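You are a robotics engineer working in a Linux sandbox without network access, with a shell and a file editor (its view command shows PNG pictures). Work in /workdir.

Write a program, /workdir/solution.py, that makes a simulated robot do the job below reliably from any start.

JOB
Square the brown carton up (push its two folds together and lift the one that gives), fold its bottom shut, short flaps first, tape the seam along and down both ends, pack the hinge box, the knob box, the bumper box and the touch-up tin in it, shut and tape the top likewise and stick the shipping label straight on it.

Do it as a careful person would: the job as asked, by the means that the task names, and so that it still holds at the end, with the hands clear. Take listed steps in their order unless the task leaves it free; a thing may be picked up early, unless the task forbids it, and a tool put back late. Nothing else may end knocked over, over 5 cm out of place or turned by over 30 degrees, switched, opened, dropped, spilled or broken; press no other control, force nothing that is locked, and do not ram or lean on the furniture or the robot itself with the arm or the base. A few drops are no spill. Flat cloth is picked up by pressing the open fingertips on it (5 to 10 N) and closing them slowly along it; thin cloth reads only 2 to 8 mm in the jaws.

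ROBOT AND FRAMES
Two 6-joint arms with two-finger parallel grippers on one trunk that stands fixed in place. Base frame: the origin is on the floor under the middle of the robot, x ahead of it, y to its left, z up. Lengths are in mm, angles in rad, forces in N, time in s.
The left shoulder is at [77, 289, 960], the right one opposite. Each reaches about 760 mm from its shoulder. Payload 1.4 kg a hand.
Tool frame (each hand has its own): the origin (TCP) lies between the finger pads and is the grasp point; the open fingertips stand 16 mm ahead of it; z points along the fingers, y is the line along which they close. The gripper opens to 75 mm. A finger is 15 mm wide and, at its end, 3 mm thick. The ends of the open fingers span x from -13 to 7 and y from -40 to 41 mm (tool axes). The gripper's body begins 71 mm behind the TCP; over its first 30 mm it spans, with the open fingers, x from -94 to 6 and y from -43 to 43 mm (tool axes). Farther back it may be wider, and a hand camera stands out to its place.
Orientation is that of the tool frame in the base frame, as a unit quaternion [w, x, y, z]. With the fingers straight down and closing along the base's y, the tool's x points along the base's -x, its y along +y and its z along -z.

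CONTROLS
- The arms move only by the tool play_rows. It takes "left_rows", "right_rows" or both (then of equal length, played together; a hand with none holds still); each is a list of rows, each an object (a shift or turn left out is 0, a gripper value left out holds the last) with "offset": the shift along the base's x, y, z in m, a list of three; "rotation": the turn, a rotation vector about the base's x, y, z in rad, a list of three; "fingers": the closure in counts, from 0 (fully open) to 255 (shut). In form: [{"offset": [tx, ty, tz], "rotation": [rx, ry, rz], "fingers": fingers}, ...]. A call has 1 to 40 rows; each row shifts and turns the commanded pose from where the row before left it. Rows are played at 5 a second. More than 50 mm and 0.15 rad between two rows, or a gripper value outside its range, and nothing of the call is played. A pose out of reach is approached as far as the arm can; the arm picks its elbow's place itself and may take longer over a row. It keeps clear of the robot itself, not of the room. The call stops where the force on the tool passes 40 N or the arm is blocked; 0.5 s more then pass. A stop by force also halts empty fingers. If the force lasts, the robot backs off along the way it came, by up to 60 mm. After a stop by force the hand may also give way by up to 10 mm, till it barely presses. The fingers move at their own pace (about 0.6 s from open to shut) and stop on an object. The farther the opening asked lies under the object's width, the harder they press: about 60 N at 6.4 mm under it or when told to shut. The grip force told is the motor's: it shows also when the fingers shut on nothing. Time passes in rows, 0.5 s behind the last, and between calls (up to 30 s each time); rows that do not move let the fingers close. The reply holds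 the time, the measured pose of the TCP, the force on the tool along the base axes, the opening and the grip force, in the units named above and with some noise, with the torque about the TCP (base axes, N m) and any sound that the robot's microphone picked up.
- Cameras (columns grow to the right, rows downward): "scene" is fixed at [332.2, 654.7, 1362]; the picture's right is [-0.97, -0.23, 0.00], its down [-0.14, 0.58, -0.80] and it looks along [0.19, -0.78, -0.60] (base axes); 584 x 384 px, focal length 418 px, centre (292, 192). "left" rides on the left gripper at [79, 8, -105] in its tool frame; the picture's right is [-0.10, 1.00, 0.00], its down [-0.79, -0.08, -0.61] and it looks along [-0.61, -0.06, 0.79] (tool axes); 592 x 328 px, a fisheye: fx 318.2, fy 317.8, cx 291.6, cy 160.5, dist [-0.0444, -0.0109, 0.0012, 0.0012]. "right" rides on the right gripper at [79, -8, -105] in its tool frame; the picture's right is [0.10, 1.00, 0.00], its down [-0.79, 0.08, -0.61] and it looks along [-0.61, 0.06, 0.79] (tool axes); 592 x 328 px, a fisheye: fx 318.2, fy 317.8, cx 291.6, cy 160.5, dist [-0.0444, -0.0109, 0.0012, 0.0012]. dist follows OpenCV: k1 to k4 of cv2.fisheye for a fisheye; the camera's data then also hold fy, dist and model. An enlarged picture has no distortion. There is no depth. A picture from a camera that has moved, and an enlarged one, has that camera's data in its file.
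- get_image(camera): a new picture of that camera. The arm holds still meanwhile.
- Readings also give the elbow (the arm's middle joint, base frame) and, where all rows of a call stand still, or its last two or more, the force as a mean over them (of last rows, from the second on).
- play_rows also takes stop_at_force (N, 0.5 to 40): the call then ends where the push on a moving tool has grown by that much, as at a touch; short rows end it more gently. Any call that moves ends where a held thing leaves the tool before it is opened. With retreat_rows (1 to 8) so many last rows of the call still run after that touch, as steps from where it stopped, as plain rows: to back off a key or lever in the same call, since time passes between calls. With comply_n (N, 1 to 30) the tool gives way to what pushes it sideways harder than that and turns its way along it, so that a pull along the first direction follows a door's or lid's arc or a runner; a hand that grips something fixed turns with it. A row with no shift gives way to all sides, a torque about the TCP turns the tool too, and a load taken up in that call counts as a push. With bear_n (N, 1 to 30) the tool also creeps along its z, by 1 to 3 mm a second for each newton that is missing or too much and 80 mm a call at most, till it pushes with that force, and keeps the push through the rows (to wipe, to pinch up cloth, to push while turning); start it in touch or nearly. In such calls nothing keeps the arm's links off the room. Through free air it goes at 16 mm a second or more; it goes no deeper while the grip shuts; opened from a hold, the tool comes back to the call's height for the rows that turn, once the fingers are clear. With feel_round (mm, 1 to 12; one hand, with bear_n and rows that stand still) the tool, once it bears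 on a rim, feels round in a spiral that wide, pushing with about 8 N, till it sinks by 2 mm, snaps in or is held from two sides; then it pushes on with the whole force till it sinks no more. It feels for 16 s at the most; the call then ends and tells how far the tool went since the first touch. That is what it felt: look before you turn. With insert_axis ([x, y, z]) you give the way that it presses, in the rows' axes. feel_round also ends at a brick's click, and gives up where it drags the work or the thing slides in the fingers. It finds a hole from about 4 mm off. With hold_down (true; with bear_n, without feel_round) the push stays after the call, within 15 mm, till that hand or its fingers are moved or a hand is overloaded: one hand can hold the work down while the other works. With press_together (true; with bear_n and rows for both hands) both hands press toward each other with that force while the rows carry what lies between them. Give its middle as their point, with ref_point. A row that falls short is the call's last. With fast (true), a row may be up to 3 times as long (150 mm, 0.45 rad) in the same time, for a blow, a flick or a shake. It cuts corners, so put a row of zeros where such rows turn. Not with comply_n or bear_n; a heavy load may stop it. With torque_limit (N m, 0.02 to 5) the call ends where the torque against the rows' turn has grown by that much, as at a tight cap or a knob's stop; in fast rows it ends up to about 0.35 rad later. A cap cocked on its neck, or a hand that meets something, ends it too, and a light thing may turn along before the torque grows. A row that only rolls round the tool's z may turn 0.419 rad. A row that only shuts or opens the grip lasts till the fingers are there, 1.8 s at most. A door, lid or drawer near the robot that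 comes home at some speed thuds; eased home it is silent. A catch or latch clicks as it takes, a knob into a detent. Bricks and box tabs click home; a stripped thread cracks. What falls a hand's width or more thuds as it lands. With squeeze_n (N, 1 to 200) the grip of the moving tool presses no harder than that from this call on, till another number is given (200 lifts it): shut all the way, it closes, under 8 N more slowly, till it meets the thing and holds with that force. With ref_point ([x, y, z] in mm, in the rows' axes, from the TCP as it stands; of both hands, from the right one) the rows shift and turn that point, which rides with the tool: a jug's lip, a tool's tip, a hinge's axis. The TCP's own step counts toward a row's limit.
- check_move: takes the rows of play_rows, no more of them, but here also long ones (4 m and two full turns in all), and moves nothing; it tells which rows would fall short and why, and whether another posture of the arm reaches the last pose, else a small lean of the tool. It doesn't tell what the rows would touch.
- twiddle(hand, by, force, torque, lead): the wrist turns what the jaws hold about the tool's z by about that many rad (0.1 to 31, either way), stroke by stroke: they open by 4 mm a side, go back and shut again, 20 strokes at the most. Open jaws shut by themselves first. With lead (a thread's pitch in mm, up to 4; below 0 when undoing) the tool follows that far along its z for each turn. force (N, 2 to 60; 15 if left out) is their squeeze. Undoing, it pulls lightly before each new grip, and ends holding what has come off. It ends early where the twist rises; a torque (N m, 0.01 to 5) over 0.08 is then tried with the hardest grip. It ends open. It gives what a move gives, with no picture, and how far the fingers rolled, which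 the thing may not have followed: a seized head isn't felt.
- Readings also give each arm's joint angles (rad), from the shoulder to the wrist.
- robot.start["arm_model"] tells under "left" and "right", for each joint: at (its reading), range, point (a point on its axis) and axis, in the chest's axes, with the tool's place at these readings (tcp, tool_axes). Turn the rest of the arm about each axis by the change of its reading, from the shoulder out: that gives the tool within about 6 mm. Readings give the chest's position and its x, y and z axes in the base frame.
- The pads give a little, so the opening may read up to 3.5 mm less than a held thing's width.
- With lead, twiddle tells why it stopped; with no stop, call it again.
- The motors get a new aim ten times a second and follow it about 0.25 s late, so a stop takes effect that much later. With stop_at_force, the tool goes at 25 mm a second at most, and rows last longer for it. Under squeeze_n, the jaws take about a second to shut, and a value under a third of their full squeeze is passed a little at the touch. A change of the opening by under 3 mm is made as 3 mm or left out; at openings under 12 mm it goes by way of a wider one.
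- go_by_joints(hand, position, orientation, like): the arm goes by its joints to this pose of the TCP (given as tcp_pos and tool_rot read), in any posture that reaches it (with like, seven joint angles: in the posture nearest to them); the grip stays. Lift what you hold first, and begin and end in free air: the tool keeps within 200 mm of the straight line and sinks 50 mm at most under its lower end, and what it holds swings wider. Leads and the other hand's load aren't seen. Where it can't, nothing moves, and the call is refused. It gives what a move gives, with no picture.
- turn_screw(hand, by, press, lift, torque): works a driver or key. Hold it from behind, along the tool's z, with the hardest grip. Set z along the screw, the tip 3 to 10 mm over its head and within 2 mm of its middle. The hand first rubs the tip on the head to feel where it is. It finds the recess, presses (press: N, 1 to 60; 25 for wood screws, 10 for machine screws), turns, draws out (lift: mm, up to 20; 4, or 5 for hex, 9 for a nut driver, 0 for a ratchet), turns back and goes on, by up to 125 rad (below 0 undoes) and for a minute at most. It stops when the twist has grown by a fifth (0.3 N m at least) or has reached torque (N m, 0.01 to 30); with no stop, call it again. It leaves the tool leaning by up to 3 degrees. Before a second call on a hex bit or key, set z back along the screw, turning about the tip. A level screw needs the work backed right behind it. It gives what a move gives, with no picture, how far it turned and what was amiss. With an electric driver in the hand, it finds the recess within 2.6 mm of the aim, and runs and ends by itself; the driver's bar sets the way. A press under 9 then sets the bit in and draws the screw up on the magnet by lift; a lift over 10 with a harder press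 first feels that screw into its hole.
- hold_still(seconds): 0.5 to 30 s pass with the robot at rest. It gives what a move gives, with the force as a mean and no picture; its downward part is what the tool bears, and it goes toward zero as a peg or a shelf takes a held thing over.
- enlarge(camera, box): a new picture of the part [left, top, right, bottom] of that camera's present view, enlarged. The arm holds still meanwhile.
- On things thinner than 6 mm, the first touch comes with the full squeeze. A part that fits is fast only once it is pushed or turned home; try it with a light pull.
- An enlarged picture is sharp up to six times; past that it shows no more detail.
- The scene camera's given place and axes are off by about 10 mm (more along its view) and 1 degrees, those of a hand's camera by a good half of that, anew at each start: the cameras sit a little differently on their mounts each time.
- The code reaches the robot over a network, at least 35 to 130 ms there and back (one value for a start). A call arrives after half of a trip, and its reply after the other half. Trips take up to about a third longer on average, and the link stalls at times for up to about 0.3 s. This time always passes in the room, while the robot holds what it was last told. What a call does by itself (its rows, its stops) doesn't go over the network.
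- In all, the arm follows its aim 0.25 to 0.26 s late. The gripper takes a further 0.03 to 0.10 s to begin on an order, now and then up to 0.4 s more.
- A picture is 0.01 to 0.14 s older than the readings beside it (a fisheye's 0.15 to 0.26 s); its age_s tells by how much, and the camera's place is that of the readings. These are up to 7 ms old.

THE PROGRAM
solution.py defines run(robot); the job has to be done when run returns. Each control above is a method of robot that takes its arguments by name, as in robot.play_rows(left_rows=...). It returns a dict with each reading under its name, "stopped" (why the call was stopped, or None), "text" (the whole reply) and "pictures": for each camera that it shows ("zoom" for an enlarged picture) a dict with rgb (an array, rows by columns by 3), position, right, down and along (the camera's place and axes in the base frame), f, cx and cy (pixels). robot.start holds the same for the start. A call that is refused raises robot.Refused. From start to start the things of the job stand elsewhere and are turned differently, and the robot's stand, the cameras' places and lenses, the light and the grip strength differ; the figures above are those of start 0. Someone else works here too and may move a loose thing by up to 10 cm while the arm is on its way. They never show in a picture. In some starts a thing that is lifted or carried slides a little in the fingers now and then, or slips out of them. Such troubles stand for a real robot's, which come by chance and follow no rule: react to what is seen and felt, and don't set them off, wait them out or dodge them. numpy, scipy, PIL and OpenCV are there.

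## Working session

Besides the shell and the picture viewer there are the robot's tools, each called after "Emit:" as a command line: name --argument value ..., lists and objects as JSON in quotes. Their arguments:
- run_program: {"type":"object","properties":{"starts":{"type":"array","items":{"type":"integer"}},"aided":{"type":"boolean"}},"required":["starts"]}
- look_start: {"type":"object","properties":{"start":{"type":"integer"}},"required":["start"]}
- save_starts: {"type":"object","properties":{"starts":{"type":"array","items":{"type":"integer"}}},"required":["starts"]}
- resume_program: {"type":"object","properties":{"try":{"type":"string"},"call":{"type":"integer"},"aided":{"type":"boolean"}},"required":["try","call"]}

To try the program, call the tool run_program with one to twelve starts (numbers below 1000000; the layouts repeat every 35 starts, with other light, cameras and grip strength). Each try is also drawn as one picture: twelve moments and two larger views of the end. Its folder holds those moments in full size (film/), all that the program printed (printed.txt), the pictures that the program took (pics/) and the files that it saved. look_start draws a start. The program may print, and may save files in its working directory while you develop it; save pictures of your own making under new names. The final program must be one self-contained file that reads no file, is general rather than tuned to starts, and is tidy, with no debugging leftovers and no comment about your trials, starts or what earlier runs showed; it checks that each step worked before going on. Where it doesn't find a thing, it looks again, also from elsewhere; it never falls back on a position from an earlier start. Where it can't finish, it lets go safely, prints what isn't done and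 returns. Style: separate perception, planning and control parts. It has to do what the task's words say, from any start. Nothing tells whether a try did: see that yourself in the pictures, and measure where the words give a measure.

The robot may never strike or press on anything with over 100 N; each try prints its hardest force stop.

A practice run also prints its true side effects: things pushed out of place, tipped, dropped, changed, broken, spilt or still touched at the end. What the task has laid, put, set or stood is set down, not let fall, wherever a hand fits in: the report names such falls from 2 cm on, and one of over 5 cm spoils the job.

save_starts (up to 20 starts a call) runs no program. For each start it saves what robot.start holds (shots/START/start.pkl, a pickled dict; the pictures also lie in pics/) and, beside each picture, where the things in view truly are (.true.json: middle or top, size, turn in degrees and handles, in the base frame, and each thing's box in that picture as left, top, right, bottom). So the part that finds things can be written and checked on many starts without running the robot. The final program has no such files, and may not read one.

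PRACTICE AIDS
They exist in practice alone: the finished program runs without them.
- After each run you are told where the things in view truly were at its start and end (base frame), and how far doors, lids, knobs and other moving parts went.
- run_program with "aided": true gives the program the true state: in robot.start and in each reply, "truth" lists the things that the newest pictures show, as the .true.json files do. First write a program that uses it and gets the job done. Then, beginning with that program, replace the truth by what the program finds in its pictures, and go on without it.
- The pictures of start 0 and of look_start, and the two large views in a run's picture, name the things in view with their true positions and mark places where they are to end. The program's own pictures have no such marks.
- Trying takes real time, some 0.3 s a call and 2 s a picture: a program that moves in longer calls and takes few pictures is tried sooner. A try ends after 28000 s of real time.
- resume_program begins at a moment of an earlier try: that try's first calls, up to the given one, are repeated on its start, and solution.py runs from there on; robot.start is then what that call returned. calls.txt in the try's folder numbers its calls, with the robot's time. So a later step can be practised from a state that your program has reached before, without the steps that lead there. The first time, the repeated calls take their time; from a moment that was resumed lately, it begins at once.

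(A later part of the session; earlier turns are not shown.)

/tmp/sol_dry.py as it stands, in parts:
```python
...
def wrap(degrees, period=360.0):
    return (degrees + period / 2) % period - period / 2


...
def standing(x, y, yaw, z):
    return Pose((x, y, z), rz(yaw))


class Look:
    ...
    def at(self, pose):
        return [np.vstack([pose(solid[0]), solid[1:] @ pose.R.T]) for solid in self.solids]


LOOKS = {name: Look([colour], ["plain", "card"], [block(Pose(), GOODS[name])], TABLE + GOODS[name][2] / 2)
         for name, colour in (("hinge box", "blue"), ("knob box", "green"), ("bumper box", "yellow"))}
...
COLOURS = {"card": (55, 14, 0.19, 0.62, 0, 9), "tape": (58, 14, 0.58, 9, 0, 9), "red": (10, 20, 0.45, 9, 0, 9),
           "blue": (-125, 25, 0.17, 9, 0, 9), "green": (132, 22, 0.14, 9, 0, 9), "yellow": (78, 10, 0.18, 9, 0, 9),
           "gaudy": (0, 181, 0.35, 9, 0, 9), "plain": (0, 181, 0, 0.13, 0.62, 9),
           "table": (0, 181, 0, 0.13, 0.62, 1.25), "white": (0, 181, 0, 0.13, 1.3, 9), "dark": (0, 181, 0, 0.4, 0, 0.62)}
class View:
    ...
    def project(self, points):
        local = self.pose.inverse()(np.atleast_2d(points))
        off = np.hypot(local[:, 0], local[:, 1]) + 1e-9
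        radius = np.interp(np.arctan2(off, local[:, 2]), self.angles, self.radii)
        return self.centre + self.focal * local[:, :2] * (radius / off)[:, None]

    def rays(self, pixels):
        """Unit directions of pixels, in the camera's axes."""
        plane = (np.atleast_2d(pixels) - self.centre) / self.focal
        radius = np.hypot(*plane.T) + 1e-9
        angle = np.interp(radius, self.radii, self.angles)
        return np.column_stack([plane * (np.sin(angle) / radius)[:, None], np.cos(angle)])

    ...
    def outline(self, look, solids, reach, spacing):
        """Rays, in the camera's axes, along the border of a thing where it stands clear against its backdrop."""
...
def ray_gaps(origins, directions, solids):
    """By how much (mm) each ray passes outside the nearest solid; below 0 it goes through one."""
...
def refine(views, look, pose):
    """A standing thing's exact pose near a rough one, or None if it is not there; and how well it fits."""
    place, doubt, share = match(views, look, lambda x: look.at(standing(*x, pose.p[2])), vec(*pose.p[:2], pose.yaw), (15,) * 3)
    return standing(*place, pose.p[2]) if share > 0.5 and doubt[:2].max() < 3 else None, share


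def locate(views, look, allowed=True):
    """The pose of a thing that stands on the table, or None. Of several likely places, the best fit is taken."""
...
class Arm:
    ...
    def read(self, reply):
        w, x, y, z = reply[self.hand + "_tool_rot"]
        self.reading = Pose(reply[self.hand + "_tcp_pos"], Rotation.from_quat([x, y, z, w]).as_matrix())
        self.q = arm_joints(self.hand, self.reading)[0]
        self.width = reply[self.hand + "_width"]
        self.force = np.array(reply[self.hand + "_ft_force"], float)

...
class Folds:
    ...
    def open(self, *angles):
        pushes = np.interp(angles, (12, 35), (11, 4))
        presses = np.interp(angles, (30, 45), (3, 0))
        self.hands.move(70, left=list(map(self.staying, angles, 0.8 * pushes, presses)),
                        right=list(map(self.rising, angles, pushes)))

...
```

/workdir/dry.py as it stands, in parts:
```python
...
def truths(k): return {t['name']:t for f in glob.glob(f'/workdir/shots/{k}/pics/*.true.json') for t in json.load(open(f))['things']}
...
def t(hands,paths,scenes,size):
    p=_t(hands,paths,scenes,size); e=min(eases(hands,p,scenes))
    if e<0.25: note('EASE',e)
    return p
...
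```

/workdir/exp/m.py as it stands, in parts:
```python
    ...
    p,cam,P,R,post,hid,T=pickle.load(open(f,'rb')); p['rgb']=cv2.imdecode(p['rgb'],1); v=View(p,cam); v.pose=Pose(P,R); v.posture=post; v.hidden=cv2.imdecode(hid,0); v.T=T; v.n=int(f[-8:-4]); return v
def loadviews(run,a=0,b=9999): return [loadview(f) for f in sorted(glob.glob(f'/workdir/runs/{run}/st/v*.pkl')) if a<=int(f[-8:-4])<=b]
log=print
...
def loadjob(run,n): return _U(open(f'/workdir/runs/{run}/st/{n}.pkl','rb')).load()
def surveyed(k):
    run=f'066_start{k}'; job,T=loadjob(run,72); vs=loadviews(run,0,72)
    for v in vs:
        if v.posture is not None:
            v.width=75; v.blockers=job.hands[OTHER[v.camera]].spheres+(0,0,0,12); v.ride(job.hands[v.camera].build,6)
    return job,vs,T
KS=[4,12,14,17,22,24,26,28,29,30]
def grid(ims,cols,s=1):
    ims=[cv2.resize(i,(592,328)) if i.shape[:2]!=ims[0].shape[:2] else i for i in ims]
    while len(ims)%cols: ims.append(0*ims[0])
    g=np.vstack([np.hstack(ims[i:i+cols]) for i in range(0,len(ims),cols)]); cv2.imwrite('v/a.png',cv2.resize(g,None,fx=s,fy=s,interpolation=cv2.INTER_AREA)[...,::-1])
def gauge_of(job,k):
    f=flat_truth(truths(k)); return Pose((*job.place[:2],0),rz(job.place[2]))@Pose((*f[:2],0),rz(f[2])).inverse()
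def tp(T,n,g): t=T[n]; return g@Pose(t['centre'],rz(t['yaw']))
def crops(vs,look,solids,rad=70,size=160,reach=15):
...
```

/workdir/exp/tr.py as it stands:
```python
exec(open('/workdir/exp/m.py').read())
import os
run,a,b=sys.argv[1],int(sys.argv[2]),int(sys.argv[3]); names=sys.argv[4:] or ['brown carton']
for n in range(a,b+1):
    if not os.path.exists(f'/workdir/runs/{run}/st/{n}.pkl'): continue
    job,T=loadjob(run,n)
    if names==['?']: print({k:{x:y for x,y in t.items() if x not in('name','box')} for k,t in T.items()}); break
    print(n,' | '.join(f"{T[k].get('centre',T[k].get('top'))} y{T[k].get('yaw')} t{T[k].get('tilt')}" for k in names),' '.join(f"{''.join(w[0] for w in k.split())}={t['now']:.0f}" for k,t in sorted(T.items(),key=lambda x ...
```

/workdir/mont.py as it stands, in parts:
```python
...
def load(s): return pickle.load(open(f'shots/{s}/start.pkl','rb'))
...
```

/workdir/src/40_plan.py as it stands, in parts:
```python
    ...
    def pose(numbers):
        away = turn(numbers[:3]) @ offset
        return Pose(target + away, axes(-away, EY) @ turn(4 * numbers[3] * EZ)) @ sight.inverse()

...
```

```bash
cd /workdir; sed -n '/== 1 survey/,/ERROR/p' runs/067_start17/log.txt | cut -c1-150 | tail -42; python3 exp/tr.py 067_start17 96 125 "bumper box" "brown carton" | cut -c1-90 | uniq -f1
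```

```text
#78 t144.8 r aim [ 477.3 -193.9  769. ] err [-6.7 -1.8 -5.6] [-0.3  1.3  0.3] P [0.4 0.2 1.1] w 72.2
#80 t146.9 r aim [ 477.3 -193.9  769. ] err [-1.5 -0.  -1.7] [-0.1  0.6  0.1] P [ 0.  -0.1 -0.6] w 72.2
#81 t147.8 r aim [ 477.3 -193.9  769. ] err [-0.9 -0.  -0.3] [-0.1  0.3  0. ] P [ 0.1 -0.  -0.4] w 72.2
#82 t149.9 r aim [ 477.3 -193.9  769. ] err [-2.8 -1.9 -1.9] [-0.2  0.2 -0.1] P [0.  0.2 0.7] w 51.8
#83 t151.2 r aim [ 477.3 -193.9  799. ] err [-2.9 -2.3 -7.9] [-0.3  0.5 -0.1] P [-0.3  0.2  2.2] w 51.8
#84 t154.9 r aim [ 324. -428.  799.] err [-4.1  0.4 -5.2] [0.1 0.7 0.1] P [0.3 0.3 2.9] w 51.8
#85 t156.3 r aim [ 324. -428.  781.] err [-3.9  0.6 -4.9] [0.  0.9 0.1] P [0.3 0.3 2.7] w 51.8
#87 t158.3 r aim [ 324. -428.  781.] err [-2.1  1.5 -4.4] [0.6 0.4 0.1] P [-0.1 -0.1  1.4] w 51.8
#88 t159.3 r aim [ 324. -428.  781.] err [-0.7  0.9 -0.4] [ 0.3  0.1 -0.1] P [-0.1 -0.1  1.2] w 51.8
#89 t160.5 r aim [ 324. -428.  769.] err [-3.9  1.8 -1.6] [ 0.5  0.6 -0.2] P [ 0.4 -0.1  1.5] w 51.8
#90 t161.7 r aim [ 324. -428.  769.] err [-4.6  0.6 -1.8] [ 0.2  0.7 -0.3] P [0.6 0.2 3.2] w 68.1
#91 t163.3 r aim [ 324. -428.  821.] err [-0.  -0.9  1.9] [-0.2 -0.1 -0.3] P [-0.   0.1 -0. ] w 68.1
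  GOT [ 321.2 -425.4  762.5] 0
  MOVE bumper box drag [704.8 -84.5 754. ] -75 [ 646.9 -100.   754. ] -75
#94 t169.4 r aim [682.9 -82.  797.7] err [-2.   1.4 -3.7] [-0.   0.6  0.1] P [ 0.2 -0.1  0.4] w 0.0
   APP bumper box (([2.3, 1.5, 0. ]), (1.6)) 0.75
#97 t172.2 r aim [707.2 -83.  778. ] err [-0.9 -1.6 -3.1] [-0.2  0.3 -0.4] P [ 0.2  0.1 -0.2] w 0.0
#99 t174.3 r aim [707.2 -83.  778. ] err [-2.9 -2.5 -6.4] [-0.4  0.6  0.1] P [ 0.3  0.1 -0.1] w 0.0
#100 t175.3 r aim [707.2 -83.  778. ] err [ 1.1 -0.5  0.5] [ 0.  -0.2  0.1] P [-0.1  0.  -0.5] w 0.0
#101 t178.9 r aim [ 646.9 -100.   768. ] err [3.9 3.9 4.2] [ 0.6 -1.1  1.2] P [-1.2 -0.3 -4.3] w 0.0
#102 t180.9 r aim [624.9 -97.5 801.7] err [-1.3 -0.2 -5.3] [-0.4  0.4  0.5] P [-0.4 -0.1  0.1] w 0.0
#103 t184.0 r aim [ 613.9 -122.6  809.9] err [ 0.5  1.3 -0.9] [ 0.3 -0.3 -0.1] P [ 0.1 -0.3 -0.4] w 74.7
   LOC [638. -88.  10.] 0.72 0.58
  GOT [629.9 -90.1 754. ] -164
  MOVE bumper box relocation [629.9 -90.1 754. ] -164 [ 452. -380.  754.] 180
#106 t189.3 r aim [600.5 -98.5 794.1] err [-4.1 -2.7 -6. ] [-0.4  0.9  0.1] P [0.3 0.2 0. ] w 64.8
   APP bumper box (([26.6,  5.6,  0. ]), (-3.3)) 0.58
#109 t194.6 r aim [ 599.7 -112.6  808. ] err [-1.4  1.1 -2.4] [ 0.3  0.1 -0.2] P [ 0.4 -0.3 -0.4] w 74.7
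   LOC [638. -88.  10.] 0.71 0.52
#112 t200.1 r aim [600.6 -98.7 794.1] err [-4.6 -3.4 -8.3] [-0.7  0.8  0. ] P [-0.3  0.1  0.8] w 64.8
#113 t201.4 r aim [614.2 -94.8 774.7] err [-0.6 -1.  -2.8] [ 0.   0.3 -0. ] P [-0.   0.  -0.2] w 64.8
#115 t203.5 r aim [614.2 -94.8 774.7] err [-0.6 -1.2 -1.9] [-0.   0.4 -0.1] P [ 0.5  0.2 -0.7] w 64.8
#116 t204.5 r aim [614.2 -94.8 774.7] err [-2.7 -0.8 -2.4] [-0.2  0.6  0.1] P [ 0.5  0.1 -0.3] w 64.8
#117 t205.5 r aim [614.2 -94.8 774.7] err [0.5 0.4 2.2] [-0.  -0.5 -0. ] P [ 0.4  0.2 -0.9] w 64.8
#118 t206.9 r aim [630.  -90.2 752. ] err [11.6  4.5 20.7] [ 0.9 -3.1 -0.2] P [ 1.6  0.6 -4.3] w 64.8
#120 t209.0 r aim [630.  -90.2 752. ] err [12.6  5.9 21.4] [ 0.9 -3.3 -0. ] P [ 2.6  0.9 -7.5] w 64.8
#121 t210.4 r aim [630.  -90.2 752. ] err [12.6  5.3 20.7] [ 0.8 -3.3 -0.1] P [ 1.6  0.6 -6.8] w 64.8
#122 t211.9 r aim [630.  -90.2 752. ] err [12.7  5.2 20.9] [ 0.9 -3.2 -0.1] P [ 1.6  0.6 -6.9] w 64.8
#123 t215.1 r aim [630.  -90.2 752. ] err [12.8  5.2 21.2] [ 0.9 -3.2 -0.1] P [ 1.7  0.6 -6.9] w 0.0
#124 t216.8 r aim [630.  -90.2 752. ] err [12.6  8.2 21.6] [ 1.5 -3.2  0.4] P [ 1.6  0.3 -6.9] w 64.8
#125 t218.5 r aim [600.6 -98.7 794.1] err [-11.1  -2.6 -26.1] [-0.8  2.9  0.4] P [-1.5 -0.8  1.2] w 64.8
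ERROR Traceback (most recent call last):
96 [702.0, -87.0, 754.0] y-73.0 t0 | [456.0, 155.0, 742.0] y-89.0 t0 bbf=0 fbf=0 lbf=0 rbf
100 [702.0, -87.0, 754.0] y-73.0 t0 | [456.0, 155.0, 742.0] y-89.0 t0 bbf=0 fbf=0 lbf=0 rb
101 [646.0, -100.0, 754.0] y-74.0 t0 | [456.0, 155.0, 742.0] y-89.0 t0 bbf=0 fbf=0 lbf=0 r
102 [644.0, -101.0, 754.0] y-74.0 t0 | [456.0, 155.0, 742.0] y-89.0 t0 bbf=0 fbf=0 lbf=0 r
118 [659.0, -96.0, 754.0] y-74.0 t0 | [456.0, 155.0, 742.0] y-89.0 t0 bbf=0 fbf=0 lbf=0 rb
120 [659.0, -96.0, 754.0] y-73.0 t0 | [456.0, 155.0, 742.0] y-89.0 t0 bbf=0 fbf=0 lbf=0 rb
123 [661.0, -94.0, 754.0] y-73.0 t0 | [456.0, 155.0, 742.0] y-89.0 t0 bbf=0 fbf=0 lbf=0 rb
124 [666.0, -110.0, 754.0] y-72.0 t0 | [456.0, 155.0, 742.0] y-89.0 t0 bbf=0 fbf=0 lbf=0 r
125 [658.0, -106.0, 754.0] y-58.0 t0 | [456.0, 159.0, 742.0] y-94.0 t0 bbf=0 fbf=0 lbf=0 r
```

```bash
cd /workdir; cat > /tmp/p.py <<'E'
exec(open('/workdir/exp/m.py').read())
vs=loadviews('067_start17',95,112); L=LOOKS['bumper box']
p=standing(646,-99,-73,754)
ims=[v.rgb for v in vs]+[np.hstack(crops(vs,L,L.at(p),70,148))]
ims[-1]=np.vstack([ims[-1],np.zeros((180,592,3),np.uint8)])
grid(ims[1:3]+ims[-1:],3,0.8)
for v in vs: r=refine([v],L,p); print(v.n,r[0] and (r[0].p,r[0].yaw),r[1])
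E
python3 /tmp/p.py
```

```text
96 None 0.225
105 (array([645.54, -98.56, 754.  ]), np.float64(-72.89927241255026)) 0.5806451612903226
108 (array([648.98, -97.48, 754.  ]), np.float64(-74.3099117409806)) 0.84375
111 (array([645.34, -98.73, 754.  ]), np.float64(-73.48520069861675)) 0.6363636363636364
```

View /workdir/v/a.png

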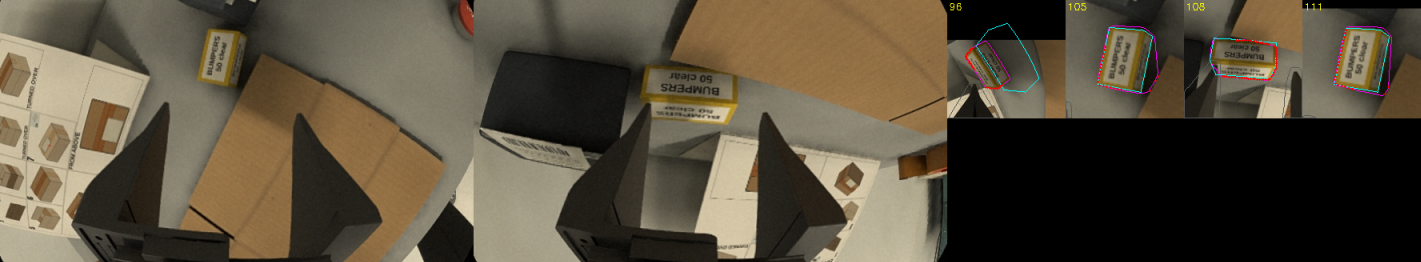

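```bash
cd /workdir; cat > /tmp/p.py <<'E'
exec(open('/workdir/exp/m.py').read())
log=lambda *a:None
vs17=loadviews('067_start17',104,112); L=LOOKS['bumper box']
S={k:surveyed(k) for k in KS[:7]}
for d in (0.18,0.28,0.36,0.45):
    COLOURS['yellow']=(78,10,d,9,0,9); out=[]
    for v in vs17:
        r=refine([v],L,standing(646,-99,-73,754)); p=locate([v],L); out.append(f"{r[1]:.2f}/{p and round(p.yaw)}")
    for k,(job,vs,T) in S.items():
        vs=[v for v in vs if v.posture is not None]
        p=locate(vs,L); t=tp(truths(k),'bumper box',gauge_of(job,k))
        out.append(f"{k}:{p and (np.linalg.norm(p.p-t.p).round(1).item(),round(wrap(p.yaw-t.yaw,180)),round(refine(vs,L,p)[1].item(),2))}")
    print(d,*out)
E
python3 /tmp/p.py 2>&1 | tail; tail -4 /tmp/dryall.txt | cut -c1-250; cat dry.py; cat exp/drystub.py 2>/dev/null
```

```text
Traceback (most recent call last):
  File "/tmp/p.py", line 4, in <module>
    S={k:surveyed(k) for k in KS[:7]}
         ~~~~~~~~^^^
  File "<string>", line 20, in surveyed
  File "<string>", line 13, in loadviews
  File "<string>", line 12, in loadview
  File "<string>", line 23, in __init__
KeyError: 'dist'
31 done 30 rows 4183 calls 496 cpu 40 7 short_fla: EASE -0.04 | 22 short_fla: EASE -0.04 | 28 stick_lab: BODY -0.48 
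32 done 30 rows 3999 calls 448 cpu 51 7 short_fla: EASE -0.04 | 15 roll_over: HITl tape  -6 | 22 short_fla: EASE -0.04 
33 done 30 rows 4010 calls 442 cpu 45 7 short_fla: EASE -0.04 | 22 short_fla: EASE -0.04 
34 done 30 rows 3961 calls 423 cpu 41 2 gather_go: HITr label -1.91 | 7 short_fla: EASE -0.04 | 15 roll_over: HITr touch -0.78 | 20 pack: HITr touch -9 | 22 short_fla: EASE -0.04 
#!/usr/bin/env python3
"""Kinematic dry run of solution.py against a fake robot: dry.py [layout]"""
import os,sys,pickle,runpy,re,glob,shutil,json,time
os.environ['OMP_NUM_THREADS']=os.environ['OPENBLAS_NUM_THREADS']='1'
import numpy as np
from scipy.spatial.transform import Rotation as Ro
K=int(sys.argv[1]) if sys.argv[1:] else 8; D=f'/tmp/dry{K}'
shutil.rmtree(D,ignore_errors=True); os.makedirs(D); os.chdir(D)
G=runpy.run_path(os.environ.get('SOL','/workdir/solution.py')); G=G['run'].__globals__; S=G['_S']; globals().update({k:v for k,v in G.items() if not k.startswith('__')})
def truths(k): return {t['name']:t for f in glob.glob(f'/workdir/shots/{k}/pics/*.true.json') for t in json.load(open(f))['things']}
def flat_truth(T):
    t=T.get('brown carton inside') 
    if t: return np.r_[vec(*t['top'][:2])+45*vec(-sind(t['yaw']),cosd(t['yaw'])),t['yaw']]
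    t=T['brown carton left wall']; yaw=np.degrees(np.arctan2(-t['axis'][1],-t['axis'][0]))-90
    return np.r_[vec(*t['centre'][:2])+35*vec(cosd(yaw),sind(yaw)),yaw]
OFF={'orange':(0,0),'green':(50,58),'red':(110,0),'yellow':(170,58)}
BLK={2:(320,-508),8:(320,-558),12:(270,-508),15:(320,-558),20:(320,-508),26:(270,-608),29:(270,-608),34:(320,-558)}
GUN={4:(466,502,5),8:(444,402,5),12:(394,452,5),14:(544,352,5),17:(567,451,12),20:(468,454,12),22:(609,521,7),24:(510,574,6),26:(378,322,1),28:(688,427,5),29:(386,358,3),30:(398,342,5)}
def survey(job):
    k=K; T=truths(k); b=[np.array(T[c+' profile block']['centre'][:2])-o for c,o in OFF.items() if c+' profile block' in T]; b=b[0] if b else vec(*BLK[k])
    for h in SIDE: a=job.hands[h]; a.q=vec(*REST[h]); a.reading=arm_chain(h,a.q)[0]; a.restart()
    job.edge=b[0]-95; job.left_edge=b[1]+1075; l=T['shipping label']; job.things['label']=Pose(l['centre'],rz(l['yaw']+90))
    foot=standing(*{**pickle.load(open('/workdir/exp/leaf.pkl','rb')),26:(590,104,2),29:(642,-16,0),22:(822,216,-2),17:(766,192,-2)}[k],TABLE)
    job.fixed=[(foot @ Pose(R=ry(LEAFLET_LEAN)) @ Pose(np.multiply(LEAFLET, (0.5, 0, 0.5))), LEAFLET),(Pose((b[0]+110,b[1]+58,740)),(210,26,90)),(Pose((b[0]+130,b[1]-187,740)),(360,400,90))]
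    for n in GOODS: job.things[n]=Pose(T[n]['centre'],rz(T[n]['yaw']))
    job.carton=lying_carton(*flat_truth(T)); job.things['tape gun']=standing(*GUN.get(k,(b[0]+134,b[1]+960,5)),769)
    job.places,job.reserved=work_places(job.edge,job.things['tape gun'].p,foot.p)
G['STEPS'][0]=(survey,)
G['refine']=lambda views,look,pose:(pose,1); G['fit_carton']=lambda views,c:(c,1)
def search(job,hand,name): job.look_at(hand,job.things[name].p,(200-job.things[name].p[0]/2,0,310)); return job.things[name]
G['search']=search
exec(open('/workdir/exp/drystub.py').read())
class Fake:
    class Refused(Exception): pass
    def __init__(s):
        s.start=pickle.load(open(f'/workdir/shots/{K}/start.pkl','rb')); s.start['text']=''; s.start['stopped']=None; s.rows=0
    def __getattr__(s,k):
        def f(**kw):
            r=dict(s.start); s.rows+=max(len(kw.get('left_rows',[])),len(kw.get('right_rows',[])))
            for h,a in S['job'].hands.arms.items():
                q=a.build.joints(a.aim.pose)[0]; p=arm_chain(h,q-a.build.twist(weight_torques(h,q)))[0]
                r[h+'_tcp_pos']=p.p; r[h+'_tool_rot']=np.roll(Ro.from_matrix(p.R).as_quat(),1); r[h+'_width']=a.width if a.aim.fingers is None else a.aim.fingers
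                if kw.get('squeeze_n')==35 and h=='right' or a.load[1]: r[h+'_width']=a.opening-21.5 if h=='right' else 21
                if kw.get('squeeze_n')==200 and h=='left' and a.aim.fingers==0 and a.opening==65: r[h+'_width']=21
            return r
        return f
G['DRY']=True; bad={}
def note(kind,v):
    k=(S['job'].step+1,STEPS[S['job'].step][0].__name__[:9]); d=bad.setdefault(k,{}); d[kind]=min(round(float(v),2 if abs(v)<3 else None),d.get(kind,99))
def j(self,pose):
    q,m=self.build.joints(pose)
    if m<0.04: note('TIGHT'+self.hand[0],m); log('TIGHT',self.hand,round(m,2),q*100,pose.p)
    return q
Arm.joints_for=j
cf=Arm.command_for
def c(self,aim):
    r=cf(self,aim); job=S['job']; H=job.hands; c.n+=1
    if c.n%3: return r
    sp={h:placed(a.build.seat,arm_spheres(h,a.build.joints(a.aim.pose)[0],a.width if a.aim.fingers is None else a.aim.fingers,a.held)) for h,a in H.arms.items()}
    g=arm_gap(*sp.values())
    if g<8: note('GAP',g)
    if body_gap(r)<0: note('BODY',body_gap(r))
    s=sp[self.hand]; s=s[np.linalg.norm(s[:,:3]-aim.pose.p,axis=1)>30]
    for n,b in [('leaflet',job.fixed[:1]),('clutter',job.fixed[1:])]+[(n,bulk(n,p)) for n,p in job.things.items()]:
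        g=box_gaps(s,b).min()
        if g<(-6 if aim.pose.gap(b[0][0])[0]<70 else 1): note('HIT'+self.hand[0]+' '+n[:5],g)
    return r
c.n=0; Arm.command_for=c
_t=G['tuned']
def t(hands,paths,scenes,size):
    p=_t(hands,paths,scenes,size); e=min(eases(hands,p,scenes))
    if e<0.25: note('EASE',e)
    return p
G['tuned']=t
f=Fake(); G['run'](f)
print(K,'done',S['job'].step,'rows',f.rows,'calls',S['robot'].n,'cpu %.0f'%time.process_time(),' | '.join(f"{k[0]} {k[1]}: "+' '.join(f'{a} {b}' for a,b in d.items()) for k,d in bad.items()))
```

```bash
cd /workdir; python3 - <<'E'
s=open('exp/m.py').read()
s=s.replace("if a<=int(f[-8:-4])<=b]","if a<=int(f[-8:-4])<=b and 'dist' in pickle.load(open(f,'rb'))[0]]")
open('exp/m.py','w').write(s)
E
python3 /tmp/p.py 2>&1 | tail
```

```text
0.18 0.58/16 0.84/None 0.64/16 4:(1.5, 0, 0.86) 12:(1.0, 0, 0.89) 14:(1.3, 0, 0.85) 17:(1.3, -2, 0.73) 22:(4.4, 0, 0.72) 24:(3.7, 0, 0.84) 26:(1.4, 0, 0.69)
0.28 0.64/-71 0.84/None 0.67/-73 4:(1.3, 0, 0.9) 12:(1.3, -1, 0.9) 14:(1.5, 0, 0.91) 17:(2.0, -1, 0.72) 22:(4.4, -1, 0.73) 24:(3.9, -1, 0.81) 26:(1.6, 0, 0.66)
0.36 0.63/-72 0.84/None 0.66/-73 4:(1.4, 0, 0.9) 12:(1.6, -1, 0.87) 14:(1.7, 0, 0.88) 17:(3.1, -1, 0.66) 22:(5.6, 2, 0.68) 24:(4.0, -1, 0.76) 26:(1.7, 0, 0.64)
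0.45 0.63/-72 0.79/None 0.64/-73 4:(1.4, 0, 0.89) 12:(1.2, 0, 0.82) 14:(1.8, -1, 0.85) 17:(3.2, 3, 0.62) 22:(6.2, 2, 0.66) 24:(3.9, -1, 0.75) 26:(1.6, 0, 0.64)
```

```bash
cd /workdir; cat >> exp/m.py <<'E'
def overlay(v,solids,look=None,reach=15):
    im=v.rgb.copy(); uv=np.mgrid[:328:2,:592:2][::-1].reshape(2,-1).T
    inside=cv2.resize((ray_gaps(v.pose.p,v.rays(uv)@v.pose.R.T,solids)<0).reshape(164,296).astype(np.uint8),(592,328))
    cv2.drawContours(im,cv2.findContours(inside,cv2.RETR_LIST,cv2.CHAIN_APPROX_NONE)[0],-1,(0,255,255),1)
    ra=v.outline(look or LOOKS['carton'],solids,reach,4)
    if len(ra):
        for p in v.project(v.pose(ra*100)): cv2.circle(im,tuple(map(int,p.round())),2,(255,0,0),-1)
    cv2.putText(im,str(v.n),(2,20),0,0.7,(255,255,0),2); return im
E
cat > /tmp/p.py <<'E'
exec(open('/workdir/exp/m.py').read())
ims=[]
for run,a,b in (('067_start12',228,242),('067_start8',138,152)):
    job,T=loadjob(run,b); ims+=[overlay(v,job.carton.solids) for v in loadviews(run,a,b)]
grid(ims,4,0.6)
E
python3 /tmp/p.py
```

```text
(no output)
```

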